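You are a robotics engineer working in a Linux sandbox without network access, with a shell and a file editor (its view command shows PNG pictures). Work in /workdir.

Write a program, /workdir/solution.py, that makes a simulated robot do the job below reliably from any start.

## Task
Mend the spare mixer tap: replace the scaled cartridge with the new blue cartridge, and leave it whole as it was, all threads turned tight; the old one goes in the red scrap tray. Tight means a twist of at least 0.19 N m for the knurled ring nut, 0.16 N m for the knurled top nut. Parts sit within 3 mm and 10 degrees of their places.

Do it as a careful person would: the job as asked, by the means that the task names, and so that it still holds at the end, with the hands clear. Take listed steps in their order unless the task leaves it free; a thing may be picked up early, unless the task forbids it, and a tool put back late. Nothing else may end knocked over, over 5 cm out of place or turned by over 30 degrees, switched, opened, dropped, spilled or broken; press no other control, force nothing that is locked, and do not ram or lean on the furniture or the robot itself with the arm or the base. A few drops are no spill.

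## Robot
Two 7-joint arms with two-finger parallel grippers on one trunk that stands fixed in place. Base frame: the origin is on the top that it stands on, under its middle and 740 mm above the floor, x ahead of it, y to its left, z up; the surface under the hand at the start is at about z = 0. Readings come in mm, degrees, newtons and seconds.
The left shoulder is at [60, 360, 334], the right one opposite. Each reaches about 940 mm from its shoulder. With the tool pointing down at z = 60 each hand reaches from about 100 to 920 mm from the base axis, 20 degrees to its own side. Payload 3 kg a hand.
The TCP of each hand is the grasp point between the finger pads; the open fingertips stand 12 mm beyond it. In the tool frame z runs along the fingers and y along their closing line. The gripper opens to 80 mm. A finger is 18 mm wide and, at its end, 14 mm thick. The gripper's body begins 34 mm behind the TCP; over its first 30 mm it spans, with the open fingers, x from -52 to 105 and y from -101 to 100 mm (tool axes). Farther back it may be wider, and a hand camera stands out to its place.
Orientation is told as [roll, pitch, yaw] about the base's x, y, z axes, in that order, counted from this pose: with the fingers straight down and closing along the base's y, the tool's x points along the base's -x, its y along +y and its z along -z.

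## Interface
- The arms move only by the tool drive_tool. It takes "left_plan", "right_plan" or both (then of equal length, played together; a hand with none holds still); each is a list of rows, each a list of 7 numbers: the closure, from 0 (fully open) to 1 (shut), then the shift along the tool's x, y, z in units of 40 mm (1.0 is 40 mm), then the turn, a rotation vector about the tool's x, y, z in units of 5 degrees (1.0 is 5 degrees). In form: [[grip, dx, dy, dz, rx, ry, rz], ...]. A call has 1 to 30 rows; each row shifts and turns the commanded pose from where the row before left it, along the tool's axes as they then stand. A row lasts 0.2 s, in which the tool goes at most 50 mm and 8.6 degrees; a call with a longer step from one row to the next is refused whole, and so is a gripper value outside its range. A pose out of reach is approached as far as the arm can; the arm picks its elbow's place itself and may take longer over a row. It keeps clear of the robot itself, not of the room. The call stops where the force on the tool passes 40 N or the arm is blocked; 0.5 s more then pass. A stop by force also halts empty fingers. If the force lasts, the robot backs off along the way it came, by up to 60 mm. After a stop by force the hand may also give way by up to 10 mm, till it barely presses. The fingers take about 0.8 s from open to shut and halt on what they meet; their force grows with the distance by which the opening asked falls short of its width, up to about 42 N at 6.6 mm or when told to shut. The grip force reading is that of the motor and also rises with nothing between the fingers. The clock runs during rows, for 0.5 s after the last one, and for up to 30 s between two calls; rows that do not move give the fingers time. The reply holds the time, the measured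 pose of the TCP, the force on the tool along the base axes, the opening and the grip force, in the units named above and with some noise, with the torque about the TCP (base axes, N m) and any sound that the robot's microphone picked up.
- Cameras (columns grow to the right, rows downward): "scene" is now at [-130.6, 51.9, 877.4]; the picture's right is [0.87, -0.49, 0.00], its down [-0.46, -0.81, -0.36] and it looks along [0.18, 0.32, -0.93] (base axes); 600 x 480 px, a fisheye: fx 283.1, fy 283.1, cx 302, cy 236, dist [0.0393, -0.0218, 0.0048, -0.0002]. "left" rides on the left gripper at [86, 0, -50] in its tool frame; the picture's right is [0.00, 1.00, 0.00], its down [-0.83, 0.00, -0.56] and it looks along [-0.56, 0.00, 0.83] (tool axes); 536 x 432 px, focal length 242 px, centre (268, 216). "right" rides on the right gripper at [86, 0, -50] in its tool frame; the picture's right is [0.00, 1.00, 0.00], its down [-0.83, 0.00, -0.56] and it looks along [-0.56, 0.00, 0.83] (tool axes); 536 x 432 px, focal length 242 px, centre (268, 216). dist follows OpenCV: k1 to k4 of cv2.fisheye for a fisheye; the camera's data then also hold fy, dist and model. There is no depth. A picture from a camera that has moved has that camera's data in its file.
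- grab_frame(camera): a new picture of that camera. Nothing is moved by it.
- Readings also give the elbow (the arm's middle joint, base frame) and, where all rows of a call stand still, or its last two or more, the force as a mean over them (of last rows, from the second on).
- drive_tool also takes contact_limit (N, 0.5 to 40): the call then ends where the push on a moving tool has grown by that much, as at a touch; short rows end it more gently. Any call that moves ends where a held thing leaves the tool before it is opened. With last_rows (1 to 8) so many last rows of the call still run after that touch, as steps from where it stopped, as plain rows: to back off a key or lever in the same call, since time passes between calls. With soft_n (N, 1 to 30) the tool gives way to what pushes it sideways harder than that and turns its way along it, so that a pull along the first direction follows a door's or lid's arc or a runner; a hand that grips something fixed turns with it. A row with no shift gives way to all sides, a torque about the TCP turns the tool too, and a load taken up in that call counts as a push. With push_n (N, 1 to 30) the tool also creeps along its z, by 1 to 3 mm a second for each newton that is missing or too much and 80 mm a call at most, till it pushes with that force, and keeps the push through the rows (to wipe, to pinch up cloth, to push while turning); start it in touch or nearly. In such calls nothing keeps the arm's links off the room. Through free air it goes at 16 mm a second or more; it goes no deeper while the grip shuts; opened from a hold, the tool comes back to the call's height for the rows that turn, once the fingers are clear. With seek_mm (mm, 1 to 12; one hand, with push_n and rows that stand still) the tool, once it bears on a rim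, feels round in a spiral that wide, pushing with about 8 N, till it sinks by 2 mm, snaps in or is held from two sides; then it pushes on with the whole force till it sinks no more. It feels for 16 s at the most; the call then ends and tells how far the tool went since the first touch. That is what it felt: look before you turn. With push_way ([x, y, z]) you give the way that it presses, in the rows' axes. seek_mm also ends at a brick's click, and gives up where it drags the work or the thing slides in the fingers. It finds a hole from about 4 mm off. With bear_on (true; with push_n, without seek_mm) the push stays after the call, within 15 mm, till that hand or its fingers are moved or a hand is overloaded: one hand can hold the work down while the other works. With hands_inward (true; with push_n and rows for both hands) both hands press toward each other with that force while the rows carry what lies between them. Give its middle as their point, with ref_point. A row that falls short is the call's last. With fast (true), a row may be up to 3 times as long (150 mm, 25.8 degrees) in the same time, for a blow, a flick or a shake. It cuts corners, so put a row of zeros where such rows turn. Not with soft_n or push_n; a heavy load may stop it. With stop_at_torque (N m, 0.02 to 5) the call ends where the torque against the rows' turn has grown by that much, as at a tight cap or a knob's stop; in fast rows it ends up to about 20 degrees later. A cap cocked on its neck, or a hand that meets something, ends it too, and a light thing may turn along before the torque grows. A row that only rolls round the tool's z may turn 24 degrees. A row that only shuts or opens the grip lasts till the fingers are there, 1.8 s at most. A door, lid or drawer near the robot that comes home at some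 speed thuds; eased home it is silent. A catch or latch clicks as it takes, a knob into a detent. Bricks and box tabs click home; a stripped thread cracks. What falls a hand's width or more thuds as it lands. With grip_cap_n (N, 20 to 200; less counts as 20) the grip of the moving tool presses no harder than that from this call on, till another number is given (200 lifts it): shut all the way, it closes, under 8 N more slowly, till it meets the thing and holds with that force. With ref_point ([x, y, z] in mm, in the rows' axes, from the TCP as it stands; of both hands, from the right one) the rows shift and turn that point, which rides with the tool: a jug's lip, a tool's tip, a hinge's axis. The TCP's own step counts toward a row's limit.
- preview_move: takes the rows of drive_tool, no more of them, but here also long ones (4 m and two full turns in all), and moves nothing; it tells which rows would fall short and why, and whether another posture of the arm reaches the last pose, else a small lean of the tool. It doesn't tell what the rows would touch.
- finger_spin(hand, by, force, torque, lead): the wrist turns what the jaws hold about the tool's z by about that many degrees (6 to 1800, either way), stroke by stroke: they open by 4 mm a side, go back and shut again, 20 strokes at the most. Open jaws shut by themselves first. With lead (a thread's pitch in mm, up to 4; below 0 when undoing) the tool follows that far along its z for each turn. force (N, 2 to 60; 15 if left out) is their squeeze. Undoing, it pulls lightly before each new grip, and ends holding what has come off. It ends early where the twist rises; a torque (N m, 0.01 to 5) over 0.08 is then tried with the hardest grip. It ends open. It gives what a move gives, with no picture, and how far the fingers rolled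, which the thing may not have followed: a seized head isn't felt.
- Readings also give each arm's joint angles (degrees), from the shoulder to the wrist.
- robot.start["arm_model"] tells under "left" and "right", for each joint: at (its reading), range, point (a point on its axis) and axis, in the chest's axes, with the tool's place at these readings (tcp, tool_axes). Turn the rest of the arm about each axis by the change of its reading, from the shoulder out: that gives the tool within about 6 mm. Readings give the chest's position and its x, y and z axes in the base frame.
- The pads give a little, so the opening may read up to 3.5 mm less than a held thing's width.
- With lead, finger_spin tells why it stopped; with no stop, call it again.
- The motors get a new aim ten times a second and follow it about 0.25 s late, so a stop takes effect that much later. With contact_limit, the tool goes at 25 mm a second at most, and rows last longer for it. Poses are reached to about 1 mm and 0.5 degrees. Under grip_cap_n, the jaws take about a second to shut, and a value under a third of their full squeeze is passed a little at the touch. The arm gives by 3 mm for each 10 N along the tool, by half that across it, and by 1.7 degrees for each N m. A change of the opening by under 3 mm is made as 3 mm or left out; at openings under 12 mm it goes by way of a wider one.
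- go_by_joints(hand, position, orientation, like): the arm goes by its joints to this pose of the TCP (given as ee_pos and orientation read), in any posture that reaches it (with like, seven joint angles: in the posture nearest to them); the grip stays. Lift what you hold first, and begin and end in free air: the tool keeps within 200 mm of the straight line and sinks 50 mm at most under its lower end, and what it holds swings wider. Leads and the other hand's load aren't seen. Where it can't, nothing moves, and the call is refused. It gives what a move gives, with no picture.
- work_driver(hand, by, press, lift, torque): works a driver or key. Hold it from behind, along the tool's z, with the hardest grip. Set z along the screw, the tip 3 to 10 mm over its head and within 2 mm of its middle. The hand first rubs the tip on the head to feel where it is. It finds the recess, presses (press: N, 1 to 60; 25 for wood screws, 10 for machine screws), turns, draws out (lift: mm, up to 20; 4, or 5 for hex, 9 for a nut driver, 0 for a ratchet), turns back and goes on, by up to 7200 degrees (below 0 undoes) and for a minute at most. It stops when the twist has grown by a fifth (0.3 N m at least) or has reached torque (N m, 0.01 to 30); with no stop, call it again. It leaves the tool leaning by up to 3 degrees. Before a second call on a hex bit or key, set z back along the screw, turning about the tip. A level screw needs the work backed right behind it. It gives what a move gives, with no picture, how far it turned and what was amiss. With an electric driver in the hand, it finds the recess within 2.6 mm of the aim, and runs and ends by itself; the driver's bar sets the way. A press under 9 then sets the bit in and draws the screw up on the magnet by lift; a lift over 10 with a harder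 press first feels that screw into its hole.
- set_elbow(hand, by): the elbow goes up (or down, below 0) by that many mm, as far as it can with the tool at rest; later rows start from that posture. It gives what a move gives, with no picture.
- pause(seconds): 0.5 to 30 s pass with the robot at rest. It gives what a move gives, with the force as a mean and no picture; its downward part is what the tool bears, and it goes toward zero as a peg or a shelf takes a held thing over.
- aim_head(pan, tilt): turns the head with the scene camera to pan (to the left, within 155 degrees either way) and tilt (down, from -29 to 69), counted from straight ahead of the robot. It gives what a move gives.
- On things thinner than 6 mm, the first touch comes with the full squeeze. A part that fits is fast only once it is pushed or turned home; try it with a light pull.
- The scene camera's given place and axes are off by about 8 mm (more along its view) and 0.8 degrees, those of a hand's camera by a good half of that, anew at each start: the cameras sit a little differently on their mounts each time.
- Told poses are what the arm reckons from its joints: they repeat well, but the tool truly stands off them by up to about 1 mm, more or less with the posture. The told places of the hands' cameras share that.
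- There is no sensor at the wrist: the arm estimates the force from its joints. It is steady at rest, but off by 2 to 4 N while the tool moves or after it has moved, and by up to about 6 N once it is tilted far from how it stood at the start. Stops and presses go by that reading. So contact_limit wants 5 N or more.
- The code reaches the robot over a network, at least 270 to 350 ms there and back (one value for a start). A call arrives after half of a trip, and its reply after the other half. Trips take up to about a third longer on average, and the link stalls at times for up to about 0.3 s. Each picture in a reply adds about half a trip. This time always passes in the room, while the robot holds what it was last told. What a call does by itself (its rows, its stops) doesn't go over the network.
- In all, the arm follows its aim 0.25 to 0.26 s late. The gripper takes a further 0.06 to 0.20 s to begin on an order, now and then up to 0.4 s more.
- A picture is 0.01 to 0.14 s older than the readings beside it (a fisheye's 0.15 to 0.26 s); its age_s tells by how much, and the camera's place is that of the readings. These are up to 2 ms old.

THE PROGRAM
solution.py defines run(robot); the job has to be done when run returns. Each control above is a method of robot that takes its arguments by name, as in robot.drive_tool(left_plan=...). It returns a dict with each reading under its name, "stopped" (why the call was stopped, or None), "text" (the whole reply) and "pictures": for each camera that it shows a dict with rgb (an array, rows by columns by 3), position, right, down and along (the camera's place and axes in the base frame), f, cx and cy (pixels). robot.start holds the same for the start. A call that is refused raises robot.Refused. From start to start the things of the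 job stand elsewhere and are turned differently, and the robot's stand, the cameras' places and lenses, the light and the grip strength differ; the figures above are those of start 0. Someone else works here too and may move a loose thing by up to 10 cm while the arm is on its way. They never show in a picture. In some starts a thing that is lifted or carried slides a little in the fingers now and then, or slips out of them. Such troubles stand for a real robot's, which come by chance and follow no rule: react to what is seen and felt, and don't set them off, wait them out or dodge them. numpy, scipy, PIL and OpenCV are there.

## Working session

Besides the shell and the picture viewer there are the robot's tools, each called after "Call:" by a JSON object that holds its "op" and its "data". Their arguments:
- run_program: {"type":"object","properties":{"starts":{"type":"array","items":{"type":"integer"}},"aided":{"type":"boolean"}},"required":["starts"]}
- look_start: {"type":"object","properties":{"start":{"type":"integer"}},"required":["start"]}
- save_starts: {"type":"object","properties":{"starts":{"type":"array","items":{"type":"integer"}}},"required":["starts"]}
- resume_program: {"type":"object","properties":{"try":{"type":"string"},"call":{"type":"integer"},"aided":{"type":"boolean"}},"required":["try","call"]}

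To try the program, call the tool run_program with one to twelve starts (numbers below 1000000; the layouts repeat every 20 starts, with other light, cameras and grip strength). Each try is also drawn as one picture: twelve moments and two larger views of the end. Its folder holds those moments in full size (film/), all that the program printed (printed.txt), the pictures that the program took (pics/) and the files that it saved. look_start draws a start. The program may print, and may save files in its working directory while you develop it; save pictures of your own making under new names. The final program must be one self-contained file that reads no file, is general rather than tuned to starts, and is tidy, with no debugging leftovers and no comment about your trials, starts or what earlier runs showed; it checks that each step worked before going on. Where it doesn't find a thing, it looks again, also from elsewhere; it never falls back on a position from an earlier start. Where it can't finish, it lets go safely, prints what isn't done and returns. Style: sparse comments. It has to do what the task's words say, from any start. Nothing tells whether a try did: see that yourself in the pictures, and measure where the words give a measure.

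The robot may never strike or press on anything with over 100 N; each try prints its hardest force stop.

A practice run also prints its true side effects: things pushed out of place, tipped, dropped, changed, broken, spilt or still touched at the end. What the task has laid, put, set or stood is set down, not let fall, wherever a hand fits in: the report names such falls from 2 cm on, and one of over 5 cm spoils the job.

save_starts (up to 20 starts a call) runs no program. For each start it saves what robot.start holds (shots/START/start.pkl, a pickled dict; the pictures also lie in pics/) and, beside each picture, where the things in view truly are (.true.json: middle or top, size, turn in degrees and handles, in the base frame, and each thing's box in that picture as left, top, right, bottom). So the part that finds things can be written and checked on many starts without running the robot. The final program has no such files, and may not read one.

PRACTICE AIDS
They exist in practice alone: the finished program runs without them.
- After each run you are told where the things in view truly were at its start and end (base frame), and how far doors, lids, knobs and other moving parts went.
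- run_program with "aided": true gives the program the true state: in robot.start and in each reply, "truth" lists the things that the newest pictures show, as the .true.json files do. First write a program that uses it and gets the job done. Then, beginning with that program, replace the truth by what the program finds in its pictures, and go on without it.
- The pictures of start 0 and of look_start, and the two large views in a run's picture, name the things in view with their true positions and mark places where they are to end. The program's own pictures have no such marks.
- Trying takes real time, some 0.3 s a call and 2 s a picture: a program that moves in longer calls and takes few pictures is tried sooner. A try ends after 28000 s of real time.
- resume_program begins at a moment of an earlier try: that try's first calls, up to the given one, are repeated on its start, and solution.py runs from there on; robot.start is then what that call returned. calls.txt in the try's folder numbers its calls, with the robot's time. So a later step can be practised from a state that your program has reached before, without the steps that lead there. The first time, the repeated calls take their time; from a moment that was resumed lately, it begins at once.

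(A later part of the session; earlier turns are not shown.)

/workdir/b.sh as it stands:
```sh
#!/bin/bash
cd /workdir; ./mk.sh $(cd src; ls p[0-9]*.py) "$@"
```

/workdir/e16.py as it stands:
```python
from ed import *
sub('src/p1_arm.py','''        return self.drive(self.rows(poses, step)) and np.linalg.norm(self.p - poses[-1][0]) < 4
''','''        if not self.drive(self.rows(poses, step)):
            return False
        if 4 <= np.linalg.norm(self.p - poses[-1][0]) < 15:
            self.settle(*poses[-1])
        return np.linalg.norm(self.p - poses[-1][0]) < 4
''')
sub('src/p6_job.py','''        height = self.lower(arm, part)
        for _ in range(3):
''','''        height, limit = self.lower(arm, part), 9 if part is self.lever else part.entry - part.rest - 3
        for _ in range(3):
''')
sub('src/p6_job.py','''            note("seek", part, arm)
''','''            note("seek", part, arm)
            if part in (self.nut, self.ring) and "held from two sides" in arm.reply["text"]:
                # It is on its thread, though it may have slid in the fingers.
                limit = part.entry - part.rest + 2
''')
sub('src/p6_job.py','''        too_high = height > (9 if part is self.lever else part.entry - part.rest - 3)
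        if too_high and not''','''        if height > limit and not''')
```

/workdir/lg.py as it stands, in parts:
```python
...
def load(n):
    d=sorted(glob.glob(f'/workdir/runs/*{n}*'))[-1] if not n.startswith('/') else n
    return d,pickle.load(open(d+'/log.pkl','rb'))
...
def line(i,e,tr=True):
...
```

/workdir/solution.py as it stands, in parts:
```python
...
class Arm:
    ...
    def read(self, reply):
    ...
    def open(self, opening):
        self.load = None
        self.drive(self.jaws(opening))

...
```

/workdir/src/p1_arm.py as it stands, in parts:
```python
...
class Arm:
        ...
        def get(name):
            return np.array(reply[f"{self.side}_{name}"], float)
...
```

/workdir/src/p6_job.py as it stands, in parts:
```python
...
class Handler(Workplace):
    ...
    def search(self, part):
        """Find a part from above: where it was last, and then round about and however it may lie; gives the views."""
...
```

```bash
cd /workdir && sed -i "s#'src/#'#" e16.py && python e16.py; ./b.sh dev1.py dev2.py; python -c "import ast;ast.parse(open('solution.py').read())"; python lg.py 047_start188 0 1000 "LOOK|prev" | head -0; grep -v " go " runs/047_start188/notes.txt | sed -n 20,75p | cut -c1-170
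```

```text
2007 ../solution.py
205 dropped ring nut r at[285.3 190.1 130.8] lean-0 w0.0 inhand[-11.8 128.6 123. ] tilt0 
212 spy ring nut v1 1.57p0e[-1.  -0.7] 1.27p180e[2.  3.3] 0.46p0e[-224.9 -167.9] moved129 tilt0
228 spy ring nut v2 1.54p0e[-0.6  0.1] 1.19p180e[-0.5  0.2] -0.26p180e[-26.4  24.5] moved1 tilt0
241 spy ring nut v2 1.74p0e[-0.7  0.4] moved1 tilt0
251 hold old cartridge r at[231.3  44.8 120.3] lean-0 w24.9 inhand[-0.4 -0.1 13.3] tilt0 
259 tray v1 shift4 err[-0.1  1.3] 0.51 0.61
260 carry old cartridge r at[230.9 282.2 133. ] lean-0 w24.9 inhand[-0.8 -0.5 13. ] tilt0 
262 down old cartridge 0.1
266 spy old cartridge v1 1.22p0e[ 0.2 -0.4] 0.73p0e[  4.2 -12.2] 0.43p0e[-15.  15.] moved0 tilt0
266 choice ring nut 0 [20 15 10  5] None
268 draw_out ring nut ((14.5, 45.7, 6), (20, 15, 10, 5), (np.float64(165.0), 30, 0, 16), (array([290.  , 420.  ,  16.89]), np.int64(255)))
276 spy ring nut v1 1.62p0e[0.2 0.1] moved1 tilt0
280 hold ring nut r at[355.6 296.   17.1] lean30 w46.3 inhand[-0.6 -0.2 10.1] tilt0 
285 carry ring nut r at[290.3 420.   76.9] lean30 w46.3 inhand[-0.4  0.3 11.2] tilt0 
287 down ring nut 0.1
291 spy ring nut v1 1.58p0e[-0.   1.1] moved1 tilt0
554 spy ring nut v2 1.66p0e[-0.5 -0.3] 0.00p0e[  3.5 124.6] -0.05p0e[ -34.8 -106.3] moved1 tilt0
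557 choice ring nut 0 [20 15 10  5] (np.float64(90.00035538456343), -15, 0, 16)
575 spy new cartridge v2 1.79p0e[-0.7 -0. ] moved0 tilt0
575 lug 200 err -1 0.00
576 choice new cartridge 0 [20 15 10  5] (np.float64(477.5), 0, 0, 16)
582 spy new cartridge v1 1.47p0e[-1.   0.1] moved1 tilt0
587 hold new cartridge r at[103.5 178.5  49. ] lean0 w24.8 inhand[-0.1  0.1 13. ] tilt0 
596 carry new cartridge r at[231.8  45.7 162.3] lean0 w24.8 inhand[ 0.6  0.4 12.3] tilt0 
597 lower new cartridge h0.0 d[-0.1  0.5] F[-0.8 -0.7  0.6] 
603 standing new cartridge 0.0
605 choice ring nut 0 [20 15 10  5] (np.float64(90.00035538456343), -15, 0, 16)
611 spy ring nut v1 1.76p0e[-0.2  0.8] moved1 tilt0
616 hold ring nut r at[291.6 424.5  15.7] lean-15 w45.6 inhand[ 2.5 -0.4  7.3] tilt0 
625 carry ring nut r at[232.1  45.2 170.6] lean-15 w45.6 inhand[2.1 0.  7.3] tilt1 
626 lower ring nut h-0.6 d[0.1 0.1] F[-0.5 -1.1  1.6] 
653 torque [True, True, True] -36.26
659 torque [True, True, True] -159.16
664 standing ring nut 0.4
666 choice dome 0 [20 15 10  5] (np.int64(345), -0.20000000000000004, 0, 16)
672 spy dome v1 1.22p0e[-0.4 -0. ] moved0 tilt0
678 hold dome r at[140.1 130.5  21. ] lean-0 w50.5 inhand[-1.  -0.2  7. ] tilt0 
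692 carry dome r at[231.3  45.6 175.7] lean-0 w50.5 inhand[-0.9 -0.2  7.7] tilt1 
694 lower dome h-0.1 d[-0.5  0.3] F[ 1.6 -0.6  0.4] 
701 press dome h16.9 d[-0.1  1.1] F[-0.4 -1.1  3.9] heard: snap | stopped in row 7 (right hand): the force on the tool changed by as much as was asked; the commanded pose
701 standing dome -0.2
703 choice lever 0 [20 15 10  5] (np.int64(180), 0.09999999999999999, 0, 16)
711 spy lever v1 0.06p0e[ 63.1 -59.2] 0.02p0e[ 91.2 -57. ] 0.01p0e[ 81.3 -39. ] moved93 tilt0
723 spy lever v2 1.04p0e[-0.8  0.1] 0.61p0e[ -17.  -165.2] 0.61p0e[  34.9 -100.6] moved93 tilt0
723 bar 177 err -0 0.80
740 spy lever v2 1.06p0e[-1.1 -0.6] 0.47p0e[-23.   -3.9] 0.26p0e[-23.9  26.2] moved1 tilt0
740 bar 176 err -1 0.78
743 choice lever 0 [20 15 10  5] (np.float64(153.78669262036726), -15, 0, 16)
750 spy lever v1 1.13p0e[-1.3  0.5] 0.41p0e[10.6 -3.2] moved1 tilt0
750 bar 175 err -2 0.62
756 hold lever r at[223.6 424.6  15.8] lean-15 w37.2 inhand[3.5 0.  7.1] tilt0 
779 carry lever r at[231.9  45.8 170.8] lean-15 w37.2 inhand[10.6 -1.  20.8] tilt24 
780 lower lever h18.1 d[0.1 1.3] F[0.3 2.3 1. ] 
781 seek lever h15.3 d[3.  2.6] F[-1.5  1.7  1.7] the right tool went since the first touch: [3.2, 1.1, -2.5] | stopped in row 2 (right hand): it sank and bears again, or
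783 lower lever h15.4 d[3.  3.1] F[-0.9 -1.1  0.6] 
784 seek lever h14.7 d[2.4 1.4] F[ 0.7  0.2 -1. ] the right tool went since the first touch: [-0.7, -1.7, -0.4] | stopped in row 2 (right hand): it sank and bears again, Traceback (most recent call last):
  File "/workdir/lg.py", line 26, in <module>
    if len(sys.argv)<5 or re.search(sys.argv[4],l): print(l)
                                                    ~~~~~^^^
BrokenPipeError: [Errno 32] Broken pipe
```

Call:
{"op": "run_program", "data": {"starts": [187,1002,1007,1013,1008,1018,1000,1003,1010,1017,1004,1015], "aided": true}}

```text
start 187: the program ran to its end; ended at 1054 s after 581 calls; force stops 0; side effects: none; picture: runs/048_start187/film.png
truly, at the start (base frame, mm): blue cartridge middle [384.0, 281.0, 36.0], turned 162.0 degrees; loose chrome lever middle [282.0, 385.0, 125.0], turned -90.0 degrees; chrome dome middle [282.0, 345.0, 103.0], turned -90.0 degrees; knurled top nut middle [282.0, 345.0, 141.0], turned -90.0 degrees; vent tube middle [462.0, 83.0, 51.0], turned 90.0 degrees; tap leaflet middle [560.0, 505.0, 133.0], turned -81.0 degrees; vent tube middle [462.0, 145.0, 51.0], turned 90.0 degrees; vent tube middle [462.0, 207.0, 51.0], turned 90.0 degrees; yellow baby bottle middle [357.0, 117.0, 55.0], turned -50.0 degrees; baby bottle leaflet middle [631.0, -105.0, 133.0], turned -90.0 degrees; vent stand middle [462.0, 145.0, 23.0], turned -90.0 degrees; green baby bottle middle [357.0, 200.0, 55.0], turned -70.0 degrees; bottle holder middle [357.0, -105.0, 16.0], turned -90.0 degrees; green hood middle [247.0, -27.0, 23.0], turned 90.0 degrees; teat middle [247.0, 51.0, 19.0], turned 90.0 degrees
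truly, at the end (base frame, mm): loose chrome lever middle [282.0, 384.0, 125.0], turned -91.0 degrees; chrome dome middle [282.0, 345.0, 103.0], turned -87.0 degrees; knurled top nut middle [282.0, 345.0, 141.0], turned -2.0 degrees; scaled cartridge middle [208.0, 568.0, 40.0], turned -16.0 degrees; red scrap tray middle [208.0, 570.0, 13.0], turned 87.0 degrees; coffee pot ring middle [172.0, 910.0, 6.0], turned 90.0 degrees; pan support middle [347.0, 900.0, 22.0], turned -70.0 degrees; baby bottle leaflet middle [631.0, -105.0, 133.0], turned -90.0 degrees; tap leaflet middle [560.0, 505.0, 133.0], turned -81.0 degrees; pink baby bottle middle [357.0, -330.0, 55.0], turned -90.0 degrees; bottle holder middle [357.0, -105.0, 16.0], turned -90.0 degrees; vent tube middle [462.0, 83.0, 51.0], turned 90.0 degrees
The tap is mended.

start 1002: the program ran to its end; ended at 1043 s after 606 calls; force stops 0; side effects: none; picture: runs/048_start1002/film.png
truly, at the start (base frame, mm): loose chrome lever middle [282.0, 385.0, 125.0], turned -90.0 degrees; chrome dome middle [282.0, 345.0, 103.0], turned -90.0 degrees; knurled top nut middle [282.0, 345.0, 141.0], turned -90.0 degrees; mend scrap top [282.0, 585.0, 4.0], turned -90.0 degrees; vent tube middle [462.0, 83.0, 51.0], turned 90.0 degrees; vent tube middle [462.0, 145.0, 51.0], turned 90.0 degrees; vent tube middle [462.0, 207.0, 51.0], turned 90.0 degrees; baby bottle leaflet middle [631.0, -105.0, 133.0], turned -90.0 degrees; vent stand middle [462.0, 145.0, 23.0], turned -90.0 degrees; yellow baby bottle middle [357.0, 117.0, 55.0], turned -50.0 degrees; green baby bottle middle [357.0, 200.0, 55.0], turned -70.0 degrees; tap leaflet middle [628.0, 493.0, 133.0], turned -90.0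 degrees; red scrap tray middle [282.0, 585.0, 13.0], turned -90.0 degrees; bottle holder middle [357.0, -105.0, 16.0], turned -90.0 degrees
truly, at the end (base frame, mm): loose chrome lever middle [282.0, 384.0, 125.0], turned -90.0 degrees; chrome dome middle [282.0, 345.0, 103.0], turned -25.0 degrees; knurled top nut middle [282.0, 345.0, 141.0], turned 129.0 degrees; scaled cartridge middle [281.0, 588.0, 40.0], turned -37.0 degrees; red scrap tray middle [282.0, 585.0, 13.0], turned -90.0 degrees; coffee pot ring middle [172.0, 910.0, 6.0], turned 90.0 degrees; pan support middle [347.0, 900.0, 22.0], turned -70.0 degrees; baby bottle leaflet middle [631.0, -105.0, 133.0], turned -90.0 degrees; pink baby bottle middle [357.0, -330.0, 55.0], turned -90.0 degrees; bottle holder middle [357.0, -105.0, 16.0], turned -90.0 degrees; vent tube middle [462.0, 83.0, 51.0], turned 90.0 degrees
The tap is mended.

start 1007: the program ran to its end; ended at 1587 s after 1005 calls; force stops 0; side effects: pressed on wall window with the arm or base; picture: runs/048_start1007/film.png
truly, at the start (base frame, mm): blue cartridge middle [384.0, 281.0, 36.0], turned 162.0 degrees; loose chrome lever middle [282.0, 385.0, 125.0], turned -90.0 degrees; chrome dome middle [282.0, 345.0, 103.0], turned -90.0 degrees; knurled top nut middle [282.0, 345.0, 141.0], turned -90.0 degrees; tap leaflet middle [560.0, 505.0, 133.0], turned -81.0 degrees; vent tube middle [462.0, 83.0, 51.0], turned 90.0 degrees; vent tube middle [462.0, 145.0, 51.0], turned 90.0 degrees; vent tube middle [462.0, 207.0, 51.0], turned 90.0 degrees; vent stand middle [462.0, 145.0, 23.0], turned -90.0 degrees; yellow baby bottle middle [357.0, 117.0, 55.0], turned -50.0 degrees; baby bottle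 leaflet middle [631.0, -105.0, 133.0], turned -90.0 degrees; green baby bottle middle [357.0, 200.0, 55.0], turned -70.0 degrees; bottle holder middle [357.0, -105.0, 16.0], turned -90.0 degrees; teat middle [247.0, 51.0, 19.0], turned 90.0 degrees; green hood middle [247.0, -27.0, 23.0], turned 90.0 degrees; yellow hood middle [247.0, 207.0, 23.0], turned 90.0 degrees
truly, at the end (base frame, mm): blue cartridge middle [280.0, 345.0, 107.0], turned -90.0 degrees; loose chrome lever middle [330.0, 482.0, 8.0], turned 174.0 degrees; chrome dome middle [282.0, 345.0, 103.0], turned -89.0 degrees; knurled top nut middle [180.0, 250.0, 8.0], turned -85.0 degrees; scaled cartridge middle [207.0, 567.0, 40.0], turned -18.0 degrees; mend scrap top [208.0, 570.0, 4.0], turned 87.0 degrees; red scrap tray middle [208.0, 570.0, 13.0], turned 87.0 degrees; tap leaflet middle [560.0, 505.0, 133.0], turned -81.0 degrees; baby bottle leaflet middle [631.0, -105.0, 133.0], turned -90.0 degrees; pan support middle [347.0, 900.0, 22.0], turned -70.0 degrees; coffee pot ring middle [172.0, 910.0, 6.0], turned 90.0 degrees; pink baby bottle middle [357.0, -330.0, 55.0], turned -90.0 degrees; bottle holder middle [357.0, -105.0, 16.0], turned -90.0 degrees; yellow hood middle [206.0, 213.0, 23.0], turned 87.0 degrees; green baby bottle middle [364.0, 196.0, 55.0], turned -71.0 degrees; vent tube middle [462.0, 83.0, 51.0], turned 90.0 degrees
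spy(close or views, part, 25, part.fallen)
  File "solution.py", line 1163, in spy
    for score, pose, pitch in self.sightings(views, part, reach)]
                              ~~~~~~~~~~~~~~^^^^^^^^^^^^^^^^^^^^
  File "solution.py", line 1140, in sightings
    grid, scores = likeness(views, part.flats, near, reach, yaws)
                   ~~~~~~~~^^^^^^^^^^^^^^^^^^^^^^^^^^^^^^^^^^^^^^
  File "solution.py", line 655, in likeness
    total[k] += fftconvolve(slants, line * normals[beyond.argmax(2)] ** 2, "valid").real
                ~~~~~~~~~~~^^^^^^^^^^^^^^^^^^^^^^^^^^^^^^^^^^^^^^^^^^^^^^^^^^^^^^^^
    raise ValueError("in1 and in2 should have the same dimensionality")
ValueError: in1 and in2 should have the same dimensionality

start 1013: the program ran to its end; ended at 596 s after 365 calls; force stops 0; side effects: none; picture: runs/048_start1013/film.png
truly, at the start (base frame, mm): loose chrome lever middle [282.0, 385.0, 125.0], turned -90.0 degrees; chrome dome middle [282.0, 345.0, 103.0], turned -90.0 degrees; knurled top nut middle [282.0, 345.0, 141.0], turned -90.0 degrees; mend scrap top [282.0, 585.0, 4.0], turned -90.0 degrees; vent tube middle [462.0, 83.0, 51.0], turned 90.0 degrees; vent tube middle [462.0, 145.0, 51.0], turned 90.0 degrees; vent tube middle [462.0, 207.0, 51.0], turned 90.0 degrees; baby bottle leaflet middle [631.0, -105.0, 133.0], turned -90.0 degrees; vent stand middle [462.0, 145.0, 23.0], turned -90.0 degrees; yellow baby bottle middle [357.0, 117.0, 55.0], turned -50.0 degrees; green baby bottle middle [357.0, 200.0, 55.0], turned -70.0 degrees; tap leaflet middle [512.0, 494.0, 133.0], turned -75.0 degrees; bottle holder middle [357.0, -105.0, 16.0], turned -90.0 degrees; red scrap tray middle [282.0, 585.0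, 13.0], turned -90.0 degrees; teat middle [247.0, 51.0, 19.0], turned 90.0 degrees; green hood middle [247.0, -27.0, 23.0], turned 90.0 degrees
truly, at the end (base frame, mm): blue cartridge middle [281.0, 345.0, 107.0], turned -88.0 degrees; loose chrome lever middle [104.0, 169.0, 8.0], turned -27.0 degrees; knurled ring nut middle [168.0, 306.0, 8.0], turned 10.0 degrees; chrome dome middle [170.0, 60.0, 14.0], turned 110.0 degrees; knurled top nut middle [190.0, 160.0, 8.0], turned -10.0 degrees; scaled cartridge middle [285.0, 580.0, 40.0], turned 52.0 degrees; mend scrap top [282.0, 585.0, 4.0], turned -90.0 degrees; yellow hood middle [247.0, 207.0, 23.0], turned 90.0 degrees; green baby bottle middle [357.0, 200.0, 55.0], turned -70.0 degrees; pink collar middle [247.0, 129.0, 10.0], turned 90.0 degrees; yellow baby bottle middle [357.0, 117.0, 55.0], turned -50.0 degrees; vent tube middle [462.0, 207.0, 51.0], turned 90.0 degrees; teat middle [247.0, 51.0, 19.0], turned 90.0 degrees; vent stand middle [462.0, 145.0, 23.0], turned -90.0 degrees; red scrap tray middle [282.0, 585.0, 13.0], turned -90.0 degrees; tap leaflet middle [512.0, 494.0, 133.0], turned -75.0 degrees
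Stopped: the ring nut lies where it cannot be taken. Not done: fitting the ring nut; fitting the dome; fitting the lever; fitting the top nut; setting the lever straight; seeing the old cartridge into the tray

start 1008: the program ran to its end; ended at 973 s after 561 calls; force stops 0; side effects: none; picture: runs/048_start1008/film.png
truly, at the start (base frame, mm): blue cartridge middle [103.0, 178.0, 36.0], turned -69.0 degrees; loose chrome lever middle [232.0, 85.0, 125.0], turned -90.0 degrees; chrome dome middle [232.0, 45.0, 103.0], turned -90.0 degrees; knurled top nut middle [232.0, 45.0, 141.0], turned -90.0 degrees; mend scrap top [232.0, 285.0, 4.0], turned -90.0 degrees; tap leaflet middle [472.0, 177.0, 133.0], turned -103.0 degrees; vent tube middle [412.0, -93.0, 51.0], turned 90.0 degrees; vent tube middle [412.0, -155.0, 51.0], turned 90.0 degrees; green baby bottle middle [307.0, -100.0, 55.0], turned -70.0 degrees; vent tube middle [412.0, -217.0, 51.0], turned 90.0 degrees; vent stand middle [412.0, -155.0, 23.0], turned -90.0 degrees; pan support middle [297.0, 600.0, 22.0], turned -70.0 degrees; yellow baby bottle middle [307.0, -183.0, 55.0], turned -50.0 degrees
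truly, at the end (base frame, mm): loose chrome lever middle [232.0, 84.0, 125.0], turned -90.0 degrees; chrome dome middle [232.0, 45.0, 103.0], turned -90.0 degrees; knurled top nut middle [232.0, 45.0, 141.0], turned 130.0 degrees; scaled cartridge middle [230.0, 281.0, 40.0], turned -45.0 degrees; mend scrap top [232.0, 285.0, 4.0], turned -90.0 degrees; red scrap tray middle [232.0, 285.0, 13.0], turned -90.0 degrees; tap leaflet middle [472.0, 177.0, 133.0], turned -103.0 degrees; pan support middle [297.0, 600.0, 22.0], turned -70.0 degrees; coffee pot ring middle [122.0, 610.0, 6.0], turned 90.0 degrees
The tap is mended.

start 1018: the program ran to its end; ended at 896 s after 539 calls; force stops 0; side effects: none; picture: runs/048_start1018/film.png
truly, at the start (base frame, mm): blue cartridge middle [228.0, 262.0, 36.0], turned -125.0 degrees; loose chrome lever middle [232.0, 35.0, 125.0], turned -90.0 degrees; chrome dome middle [232.0, -5.0, 103.0], turned -90.0 degrees; knurled top nut middle [232.0, -5.0, 141.0], turned -90.0 degrees; mend scrap top [212.0, 157.0, 4.0], turned -4.0 degrees; tap leaflet middle [562.0, 29.0, 133.0], turned -88.0 degrees; vent tube middle [412.0, -143.0, 51.0], turned 90.0 degrees; vent tube middle [412.0, -205.0, 51.0], turned 90.0 degrees; vent tube middle [412.0, -267.0, 51.0], turned 90.0 degrees; green baby bottle middle [307.0, -150.0, 55.0], turned -70.0 degrees; vent stand middle [412.0, -205.0, 23.0], turned -90.0 degrees; yellow baby bottle middle [307.0, -233.0, 55.0], turned -50.0 degrees; pan support middle [297.0, 550.0, 22.0], turned -70.0 degrees
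truly, at the end (base frame, mm): loose chrome lever middle [232.0, 34.0, 125.0], turned -90.0 degrees; chrome dome middle [232.0, -5.0, 103.0], turned -90.0 degrees; knurled top nut middle [232.0, -5.0, 141.0], turned 130.0 degrees; scaled cartridge middle [188.0, 172.0, 40.0], turned -49.0 degrees; mend scrap top [212.0, 157.0, 4.0], turned -4.0 degrees; red scrap tray middle [212.0, 157.0, 13.0], turned -4.0 degrees; tap leaflet middle [562.0, 29.0, 133.0], turned -88.0 degrees; pan support middle [297.0, 550.0, 22.0], turned -70.0 degrees; green baby bottle middle [307.0, -150.0, 55.0], turned -70.0 degrees; coffee pot ring middle [122.0, 560.0, 6.0], turned 90.0 degrees; yellow hood middle [197.0, -143.0, 23.0], turned 90.0 degrees; vent tube middle [412.0, -143.0, 51.0], turned 90.0 degrees
The tap is mended.

start 1000: the program ran to its end; ended at 882 s after 509 calls; force stops 0; side effects: none; picture: runs/048_start1000/film.png
truly, at the start (base frame, mm): blue cartridge middle [309.0, 180.0, 36.0], turned 177.0 degrees; loose chrome lever middle [232.0, 35.0, 125.0], turned -90.0 degrees; chrome dome middle [232.0, -5.0, 103.0], turned -90.0 degrees; knurled top nut middle [232.0, -5.0, 141.0], turned -90.0 degrees; mend scrap top [88.0, 142.0, 4.0], turned 17.0 degrees; vent tube middle [412.0, -143.0, 51.0], turned 90.0 degrees; tap leaflet middle [520.0, 120.0, 133.0], turned -94.0 degrees; vent tube middle [412.0, -205.0, 51.0], turned 90.0 degrees; vent tube middle [412.0, -267.0, 51.0], turned 90.0 degrees; green baby bottle middle [307.0, -150.0, 55.0], turned -70.0 degrees; vent stand middle [412.0, -205.0, 23.0], turned -90.0 degrees; yellow baby bottle middle [307.0, -233.0, 55.0], turned -50.0 degrees
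truly, at the end (base frame, mm): loose chrome lever middle [232.0, 34.0, 125.0], turned -90.0 degrees; chrome dome middle [232.0, -5.0, 103.0], turned -90.0 degrees; knurled top nut middle [232.0, -5.0, 141.0], turned 131.0 degrees; scaled cartridge middle [88.0, 140.0, 40.0], turned -50.0 degrees; mend scrap top [88.0, 142.0, 4.0], turned 17.0 degrees; red scrap tray middle [88.0, 142.0, 13.0], turned 17.0 degrees; yellow hood middle [197.0, -143.0, 23.0], turned 90.0 degrees; tap leaflet middle [520.0, 120.0, 133.0], turned -94.0 degrees
The tap is mended.

start 1003: the program ran to its end; ended at 782 s after 462 calls; force stops 0; side effects: none; picture: runs/048_start1003/film.png
truly, at the start (base frame, mm): blue cartridge middle [389.0, -26.0, 36.0], turned -111.0 degrees; loose chrome lever middle [282.0, 85.0, 125.0], turned -90.0 degrees; chrome dome middle [282.0, 45.0, 103.0], turned -90.0 degrees; knurled top nut middle [282.0, 45.0, 141.0], turned -90.0 degrees; mend scrap top [282.0, 285.0, 4.0], turned -90.0 degrees; vent tube middle [462.0, -93.0, 51.0], turned 90.0 degrees; vent tube middle [462.0, -155.0, 51.0], turned 90.0 degrees; vent tube middle [462.0, -217.0, 51.0], turned 90.0 degrees; tap leaflet middle [559.0, 237.0, 133.0], turned -83.0 degrees; vent stand middle [462.0, -155.0, 23.0], turned -90.0 degrees; green baby bottle middle [357.0, -100.0, 55.0], turned -70.0 degrees; yellow baby bottle middle [357.0, -183.0, 55.0], turned -50.0 degrees; red scrap tray middle [282.0, 285.0, 13.0], turned -90.0 degrees; baby bottle leaflet middle [631.0, -405.0, 133.0], turned -90.0 degrees; pan support middle [347.0, 600.0, 22.0], turned -70.0 degrees; yellow hood middle [247.0, -93.0, 23.0], turned 90.0 degrees
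truly, at the end (base frame, mm): blue cartridge middle [281.0, 46.0, 107.0], turned -90.0 degrees; loose chrome lever middle [282.0, 85.0, 123.0], turned -90.0 degrees; chrome dome middle [282.0, 45.0, 103.0], turned -90.0 degrees; scaled cartridge middle [278.0, 280.0, 40.0], turned -83.0 degrees; mend scrap top [282.0, 285.0, 4.0], turned -90.0 degrees; yellow hood middle [247.0, -93.0, 23.0], turned 90.0 degrees; red scrap tray middle [282.0, 285.0, 13.0], turned -90.0 degrees; green baby bottle middle [357.0, -100.0, 55.0], turned -70.0 degrees; pink collar middle [247.0, -171.0, 10.0], turned 90.0 degrees; yellow baby bottle middle [357.0, -183.0, 55.0], turned -50.0 degrees; teat middle [247.0, -249.0, 19.0], turned 90.0 degrees; vent tube middle [462.0, -93.0, 51.0], turned 90.0 degrees; vent tube middle [462.0, -155.0, 51.0], turned 90.0 degrees
Stopped: the top nut was not found. Not done: fitting the top nut; setting the lever straight; seeing the old cartridge into the tray

start 1010: the program ran to its end; ended at 1029 s after 582 calls; force stops 0; side effects: none; picture: runs/048_start1010/film.png
truly, at the start (base frame, mm): blue cartridge middle [199.0, 222.0, 36.0], turned -51.0 degrees; loose chrome lever middle [232.0, 135.0, 125.0], turned -90.0 degrees; chrome dome middle [232.0, 95.0, 103.0], turned -90.0 degrees; knurled top nut middle [232.0, 95.0, 141.0], turned -90.0 degrees; mend scrap top [232.0, 335.0, 4.0], turned -90.0 degrees; vent tube middle [412.0, -43.0, 51.0], turned 90.0 degrees; tap leaflet middle [580.0, 278.0, 133.0], turned -89.0 degrees; vent tube middle [412.0, -105.0, 51.0], turned 90.0 degrees; vent tube middle [412.0, -167.0, 51.0], turned 90.0 degrees; vent stand middle [412.0, -105.0, 23.0], turned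 -90.0 degrees; green baby bottle middle [307.0, -50.0, 55.0], turned -70.0 degrees; pan support middle [297.0, 650.0, 22.0], turned -70.0 degrees; yellow baby bottle middle [307.0, -133.0, 55.0], turned -50.0 degrees
truly, at the end (base frame, mm): loose chrome lever middle [232.0, 134.0, 125.0], turned -91.0 degrees; chrome dome middle [232.0, 95.0, 103.0], turned -91.0 degrees; knurled top nut middle [232.0, 95.0, 141.0], turned 129.0 degrees; scaled cartridge middle [230.0, 317.0, 40.0], turned -23.0 degrees; mend scrap top [232.0, 335.0, 4.0], turned -90.0 degrees; red scrap tray middle [232.0, 335.0, 13.0], turned -90.0 degrees; tap leaflet middle [580.0, 278.0, 133.0], turned -89.0 degrees; pan support middle [297.0, 650.0, 22.0], turned -70.0 degrees; coffee pot ring middle [122.0, 660.0, 6.0], turned 90.0 degrees
The tap is mended.

start 1017: the program ran to its end; ended at 929 s after 503 calls; force stops 0; side effects: none; picture: runs/048_start1017/film.png
truly, at the start (base frame, mm): blue cartridge middle [162.0, 236.0, 36.0], turned -117.0 degrees; loose chrome lever middle [282.0, 85.0, 125.0], turned -90.0 degrees; chrome dome middle [282.0, 45.0, 103.0], turned -90.0 degrees; knurled top nut middle [282.0, 45.0, 141.0], turned -90.0 degrees; mend scrap top [282.0, 285.0, 4.0], turned -90.0 degrees; tap leaflet middle [532.0, 188.0, 133.0], turned -100.0 degrees; vent tube middle [462.0, -93.0, 51.0], turned 90.0 degrees; vent tube middle [462.0, -155.0, 51.0], turned 90.0 degrees; vent tube middle [462.0, -217.0, 51.0], turned 90.0 degrees; pan support middle [347.0, 600.0, 22.0], turned -70.0 degrees; vent stand middle [462.0, -155.0, 23.0], turned -90.0 degrees; green baby bottle middle [357.0, -100.0, 55.0], turned -70.0 degrees
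truly, at the end (base frame, mm): loose chrome lever middle [282.0, 84.0, 125.0], turned -90.0 degrees; chrome dome middle [282.0, 45.0, 103.0], turned -102.0 degrees; knurled top nut middle [282.0, 45.0, 141.0], turned 126.0 degrees; scaled cartridge middle [280.0, 288.0, 40.0], turned -83.0 degrees; mend scrap top [282.0, 285.0, 4.0], turned -90.0 degrees; tap leaflet middle [532.0, 188.0, 133.0], turned -100.0 degrees; red scrap tray middle [282.0, 285.0, 13.0], turned -90.0 degrees; pan support middle [347.0, 600.0, 22.0], turned -70.0 degrees; vent tube middle [462.0, -93.0, 51.0], turned 90.0 degrees; green baby bottle middle [357.0, -100.0, 55.0], turned -70.0 degrees; yellow hood middle [247.0, -93.0, 23.0], turned 90.0 degrees; coffee pot ring middle [172.0, 610.0, 6.0], turned 90.0 degrees
The tap is mended.

start 1004: the program ran to its end; ended at 910 s after 531 calls; force stops 0; side effects: none; picture: runs/048_start1004/film.png
truly, at the start (base frame, mm): blue cartridge middle [370.0, 187.0, 36.0], turned 107.0 degrees; loose chrome lever middle [282.0, 135.0, 125.0], turned -90.0 degrees; chrome dome middle [282.0, 95.0, 103.0], turned -90.0 degrees; knurled top nut middle [282.0, 95.0, 141.0], turned -90.0 degrees; mend scrap top [198.0, 279.0, 4.0], turned 81.0 degrees; vent tube middle [462.0, -43.0, 51.0], turned 90.0 degrees; tap leaflet middle [616.0, 197.0, 133.0], turned -88.0 degrees; vent tube middle [462.0, -105.0, 51.0], turned 90.0 degrees; vent tube middle [462.0, -167.0, 51.0], turned 90.0 degrees; vent stand middle [462.0, -105.0, 23.0], turned -90.0 degrees; green baby bottle middle [357.0, -50.0, 55.0], turned -70.0 degrees; yellow baby bottle middle [357.0, -133.0, 55.0], turned -50.0 degrees; pan support middle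 [347.0, 650.0, 22.0], turned -70.0 degrees
truly, at the end (base frame, mm): loose chrome lever middle [282.0, 134.0, 125.0], turned -89.0 degrees; chrome dome middle [282.0, 95.0, 103.0], turned -90.0 degrees; knurled top nut middle [282.0, 95.0, 141.0], turned 127.0 degrees; scaled cartridge middle [215.0, 278.0, 40.0], turned -30.0 degrees; mend scrap top [198.0, 279.0, 4.0], turned 81.0 degrees; red scrap tray middle [198.0, 279.0, 13.0], turned 81.0 degrees; tap leaflet middle [616.0, 197.0, 133.0], turned -88.0 degrees; pan support middle [347.0, 650.0, 22.0], turned -70.0 degrees; coffee pot ring middle [172.0, 660.0, 6.0], turned 90.0 degrees; yellow hood middle [247.0, -43.0, 23.0], turned 90.0 degrees; green baby bottle middle [357.0, -50.0, 55.0], turned -70.0 degrees
The tap is mended.

start 1015: the program ran to its end; ended at 898 s after 515 calls; force stops 0; side effects: none; picture: runs/048_start1015/film.png
truly, at the start (base frame, mm): blue cartridge middle [332.0, 225.0, 36.0], turned -28.0 degrees; loose chrome lever middle [282.0, 135.0, 125.0], turned -90.0 degrees; chrome dome middle [282.0, 95.0, 103.0], turned -90.0 degrees; knurled top nut middle [282.0, 95.0, 141.0], turned -90.0 degrees; mend scrap top [282.0, 335.0, 4.0], turned -90.0 degrees; tap leaflet middle [612.0, 122.0, 133.0], turned -90.0 degrees; vent tube middle [462.0, -43.0, 51.0], turned 90.0 degrees; vent tube middle [462.0, -105.0, 51.0], turned 90.0 degrees; vent tube middle [462.0, -167.0, 51.0], turned 90.0 degrees; vent stand middle [462.0, -105.0, 23.0], turned -90.0 degrees; green baby bottle middle [357.0, -50.0, 55.0], turned -70.0 degrees; pan support middle [347.0, 650.0, 22.0], turned -70.0 degrees; yellow baby bottle middle [357.0, -133.0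, 55.0], turned -50.0 degrees; baby bottle leaflet middle [631.0, -355.0, 133.0], turned -90.0 degrees
truly, at the end (base frame, mm): loose chrome lever middle [282.0, 134.0, 125.0], turned -90.0 degrees; chrome dome middle [282.0, 95.0, 103.0], turned -90.0 degrees; knurled top nut middle [282.0, 95.0, 141.0], turned 126.0 degrees; scaled cartridge middle [281.0, 332.0, 40.0], turned -91.0 degrees; mend scrap top [282.0, 335.0, 4.0], turned -90.0 degrees; red scrap tray middle [282.0, 335.0, 13.0], turned -90.0 degrees; pan support middle [347.0, 650.0, 22.0], turned -70.0 degrees; tap leaflet middle [612.0, 122.0, 133.0], turned -90.0 degrees; coffee pot ring middle [172.0, 660.0, 6.0], turned 90.0 degrees
The tap is mended.
```

```bash
cd /workdir; python nts.py 048_start1007 150 | head -90; python nts.py 048_start1013 170; python nts.py 048_start1003 170
```

```text
== 48_start1007
  141 dropped lever r at[225.3 206.7 164.2] lean0 w0.0 inhand[ 2.2 -63.6 157.6] tilt176 
  150 spy lever v1 1.09p180e[ 1.5 -0. ] 0.98p0e[0.3 1. ] 0.61p0e[-73.3 -34.8] moved65 tilt176
  163 spy lever v2 0.79p0e[-0.3 0.2] 0.71p180e[-0.3 -0.3] 0.47p0e[20.6 11.6] moved1 tilt176
  243 hold old cartridge l at[282.2 345.2 120.5] lean30 w24.9 inhand[-6.1 -0.3 12.1] tilt0 
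  258 choice lever 180 [20 15 10 5] None
  258 choice lever 180 [ 0 -5 -10] None
  262 draw_out lever ((14, 20, 70), (0, -5, -10), (np.float64(154.77195767265314), 15, 0, 8), (array([170. , 0. , 15.68]), np.int64(210)))
  268 spy lever v1 0.57p180e[-0.1 0.2] 0.33p180e[-15.7 5.3] 0.17p180e[ 1.8 13.6] moved0 tilt176
  282 spy lever v2 0.91p180e[-0. 0.1] 0.42p180e[-12.4 -4.1] 0.37p180e[37.8 55.6] moved0 tilt176
  282 choice lever 180 [20 15 10 5] None
  282 choice lever 180 [ 0 -5 -10] None
  284 draw_out lever ((14, 20, 70), (0, -5, -10), (np.float64(155.59395017482308), 15, 0, 8), (array([170. , 0. , 15.68]), np.int64(210)))
  290 spy lever v1 0.56p180e[0. 0.4] 0.33p180e[-15.6 5.4] 0.16p180e[ 2.2 14. ] moved0 tilt176
  300 carry lever r at[170.8 -0.8 74.3] lean15 w19.6 inhand[-72.9 -1.1 -1.9] tilt173 
  302 down lever 3.8
  306 spy lever v1 1.03p180e[-1.4 -0.8] moved1 tilt176
  318 spy lever v2 0.91p180e[ 0.1 -0.2] 0.47p180e[-9.9 -8.1] 0.36p180e[67.2 36.1] moved1 tilt176
  325 spy lever v1 1.00p180e[-1.6 -1.1] moved0 tilt176
  330 hold lever r at[147.1 -14.6 14. ] lean-0 w21.8 inhand[-44.8 -0.8 6.8] tilt176 
  331 plan lever 180 right -0.0 -0.21 0 [ 9.16 -31.2 0. 155.28 95.05 82.39 -136.78] [ 9.22 -31.31 0. 155.37 95.12 82.33 43.28]
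  348 handover 37.2 21.6 [1.2 0. 1. ] [2.5 0.1 2.4]
  358 carry lever l at[329.1 520.7 74.9] lean-0 w37.2 inhand[ 3.1 -0.7 6.9] tilt3 
  360 down lever 2.1
  395 choice lever 0 [20 15 10 5] None
  397 draw_out lever ((14, 20, 45), (20, 15, 10, 5), (np.float64(-7.487107208280908), 0, 0, 16), (array([380., 520., 14.]), np.int64(0)))
  408 hold lever l at[370.8 521. 14. ] lean-0 w21.8 inhand[44.8 -1.5 6. ] tilt0 
  430 choice lever 0 [20 15 10 5] None
  432 draw_out lever ((14, 20, 45), (20, 15, 10, 5), (np.float64(-6.165640718577266), 0, 0, 16), (array([380., 520., 14.]), np.int64(0)))
  443 hold lever l at[382.4 521. 13.9] lean0 w21.6 inhand[47.4 -0.9 6. ] tilt0 
  450 carry lever l at[379.2 520.3 74.2] lean0 w21.1 inhand[51.2 -0.3 7.9] tilt5 
  452 down lever 2.1
  456 spy lever v1 1.26p0e[0.8 0. ] 0.36p0e[13.8 -1.8] moved6 tilt0
  467 spy lever v2 1.21p0e[ 0.7 -0.2] 0.58p0e[-88.6 91.8] 0.52p0e[-58.9 -61.1] moved6 tilt0
  467 choice lever 0 [20 15 10 5] None
  469 draw_out lever ((14, 20, 45), (20, 15, 10, 5), (np.float64(-7.300757466945571), 0, 0, 16), (array([380., 520., 14.]), np.int64(0)))
  481 hold lever l at[374.9 520.1 14.6] lean-0 w21.6 inhand[47. -1. 6.4] tilt0 
  503 choice lever 0 [20 15 10 5] None
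  505 draw_out lever ((14, 20, 45), (20, 15, 10, 5), (np.float64(-6.151956223547597), 0, 0, 16), (array([380., 520., 14.]), np.int64(0)))
  515 hold lever l at[379.5 520.7 13.4] lean0 w21.6 inhand[45.5 -0.3 5.6] tilt0 
  539 choice lever 0 [20 15 10 5] None
  541 draw_out lever ((14, 20, 45), (20, 15, 10, 5), (np.float64(-7.2950057516450695), 0, 0, 16), (array([380., 520., 14.]), np.int64(0)))
  552 hold lever l at[381. 519.6 13.8] lean-0 w21.3 inhand[47. -1.2 5.6] tilt0 
  574 choice lever 0 [20 15 10 5] None
  576 draw_out lever ((14, 20, 45), (20, 15, 10, 5), (np.float64(-6.362918368719276), 0, 0, 16), (array([380., 520., 14.]), np.int64(0)))
  587 hold lever l at[380.5 519.8 13.6] lean-0 w21.6 inhand[46.5 -1.3 5.4] tilt0 
  611 choice lever 0 [20 15 10 5] None
  613 draw_out lever ((14, 20, 45), (20, 15, 10, 5), (np.float64(-5.924492248843541), 0, 0, 16), (array([380., 520., 14.]), np.int64(0)))
  625 hold lever l at[380.1 518.6 13.6] lean0 w21.6 inhand[47.1 -1. 5.7] tilt0 
  647 choice lever 0 [20 15 10 5] None
  649 draw_out lever ((14, 20, 45), (20, 15, 10, 5), (np.float64(-6.436754793489527), 0, 0, 16), (array([380., 520., 14.]), np.int64(0)))
  661 hold lever l at[379.6 520.2 14.6] lean-0 w21.3 inhand[47.7 0.1 6.4] tilt0 
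  685 choice lever 0 [20 15 10 5] None
  687 draw_out lever ((14, 20, 45), (20, 15, 10, 5), (np.float64(-6.965448081630152), 0, 0, 16), (array([380., 520., 14.]), np.int64(0)))
  693 spy lever v1 0.30p0e[43.6 28.1] 0.18p0e[31.4 28.9] 0.17p0e[52.8 24.3] moved55 tilt0
  709 spy new cartridge v2 1.82p0e[-0.6 0.1] moved8 tilt0
  766 dropped ring nut r at[102.8 151.8 99.2] lean1 w0.0 inhand[28.4 83.2 91.5] tilt180 hardest press of base, trunk or arm so far: 269 N
  773 spy ring nut v1 1.62p180e[-0.2 -0.2] 1.35p0e[2.8 1.9] 0.48p0e[130.9 -14.4] moved88 tilt180
  796 spy ring nut v2 1.58p180e[ 0.8 -0.4] 1.21p0e[ 1.4 -0.5] -0.21p180e[-25.7 -25.8] moved0 tilt180
  804 spy ring nut v1 1.59p180e[-0.1 -0.6] moved1 tilt180
  809 plan ring nut 180 right -15.0 45.02 0 [ 13.03 -38.06 0. 156.09 92.05 72.11 33.56] [ 12.94 -38.12 0. 156.1 92.02 72.19 -56.4 ]
  827 handover 46.0 46.0 [ 2.2 -0.7 1.4] [ 1.9 -0.7 2.9]
  837 carry ring nut l at[387.8 340. 75. ] lean-0 w45.8 inhand[1.5 0.9 9. ] tilt1 
  1002 spy lever v2 0.75p0e[1.2 0.6] 0.61p0e[ 37.4 -10.5] 0.55p0e[-49.3 124.9] moved55 tilt0
  T 3 3
== 48_start1013
  147 carry lever r at[140.2 150.1 74.8] lean-0 w37.2 inhand[ 1. 0.1 13.8] tilt12 
  236 hold old cartridge l at[282.3 345. 120.3] lean30 w24.6 inhand[-6.8 0. 11.4] tilt0 
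  276 hold new cartridge l at[125.7 561.3 49.1] lean30 w24.6 inhand[-6.3 -0.6 11.5] tilt0 
  288 lower new cartridge h3.7 d[0.8 0.3] F[-1.2 -2. 0.7] 
  330 spy ring nut v2 1.49p0e[ 0.4 -0.8] -0.11p0e[76.7 -1.7] -0.19p0e[137.9 -2.3] moved57 tilt0
  351 choice ring nut 0 [20 15 10 5] None
  355 choice ring nut 0 [ 0 -5 -10] None
  T 
== 48_start1003
  254 lower new cartridge h28.1 d[ 0.2 -0. ] F[-0.7 0.3 1.9] 
  255 seek new cartridge h-0.1 d[ 0. -0.7] F[-1.5 -0.9 2.4] went: [-0.1, -0.8, -28.0] | : it sank and bears again, or is held from two sides; the commanded pose is now the 
  352 lower dome h16.4 d[0.1 0.9] F[-0.2 0.8 1.1] 
  353 seek dome h-0.1 d[-0.1 0.3] F[-1.1 -1.1 2. ] went: [-0.3, -0.9, -16.3] | : it sank and bears again, or is held from two sides; the commanded pose is now the measured 
  431 spy top nut v2 0.44p0e[158.2 116.4] 0.44p0e[159. 9.7] 0.36p0e[136.9 39.8] moved98 tilt0
  437 spy top nut v1 0.62p180e[250.3 68.2] 0.61p0e[251.3 67.1] 0.48p0e[242.9 92.4] moved98 tilt0
  443 spy top nut v2 0.45p0e[160.4 115.2] 0.44p0e[291.3 45.7] 0.42p180e[250.3 68.2] moved98 tilt0
  449 spy top nut v3 0.45p0e[160.3 115.2] 0.38p0e[291.3 45.7] 0.36p180e[250.3 68.2] moved98 tilt0
  455 spy top nut v4 0.45p0e[160.1 114.3] 0.43p0e[168.2 251.7] 0.35p0e[164.2 6.5] moved98 tilt0
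  461 spy top nut v5 0.45p0e[167.9 252.9] 0.43p0e[160.2 114.9] 0.39p180e[3.1 1.8] moved98 tilt0
  T 2 3
```

```bash
cd /workdir && python - <<'EOF'
from lg import *
d,D=load('048_start1007'); L=D['log']; last=None
for i,e in enumerate(L):
    t=e.get('reply',{}).get('text','')
    m=re.search(r'hardest press[^\n]*',t)
    if m and m.group(0)!=last:
        last=m.group(0); print(i,last)
        for j in range(i-4,i+2):
            print('   ',line(j,L[j],False)[:200]); r=L[j].get('reply',{})
            if 'right_elbow' in r: print('        ',r['right_elbow'],r['right_joint angles'])
EOF
```

```text
332 hardest press of base, trunk or arm so far: 269 N
    328 552s r rescue:lever/ready:lever/pick:lever/seize:lever/shut:lever [147.1 -14.6  14. ] y-149 w21.8 F[0 0 2] T0.09 
         [80.9, -175.9, 603.0] [84.6, 19.9, -2.2, 159.0, 26.1, 1.2, -154.6]
    329 LOOK lever/ready:lever/pick:lever/seize:lever/hold:lever/note:lever 
    330 554s r rescue:lever/ready:lever/pick:lever/seize:lever/feel/move [146.5 -14.5  38.8] y-149 w21.8 F[ 1  0 -2] T0.12 
         [69.8, -204.0, 621.0] [91.1, 14.2, -9.5, 161.0, 22.1, 5.4, -151.0]
    331 556s r rescue:lever/ready:lever/turn_over:lever/use/move [146.8 -15.  239.1] y-149 w21.8 F[ 1  0 -1] T0.13 
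         [98.1, -436.0, 649.0] [95.8, -27.8, -21.3, 159.9, -13.4, 47.2, -125.1]
    332 558s r rescue:lever/ready:lever/turn_over:lever/use/swing/follow [148.1 -15.6 287.6] y-149 w21.8 F[0 0 1] T0.14 STOP the right upper arm leant on something, up to 284 N | hardest press of base, tr
         [97.1, -461.8, 641.9] [95.4, -32.7, -19.4, 155.5, -12.9, 57.1, -124.7]
    333 562s r rescue:lever/ready:lever/turn_over:lever/use/take_posture [ 502.3 -199.3  409.7] y20 w21.8 F[-1  0  0] T-0.04 the right upper arm leant on something, up to 23 N | hardest press of base, tru
         [53.0, -362.9, 660.9] [20.5, -15.9, -0.5, 124.4, -0.1, 71.6, 0.0]
```

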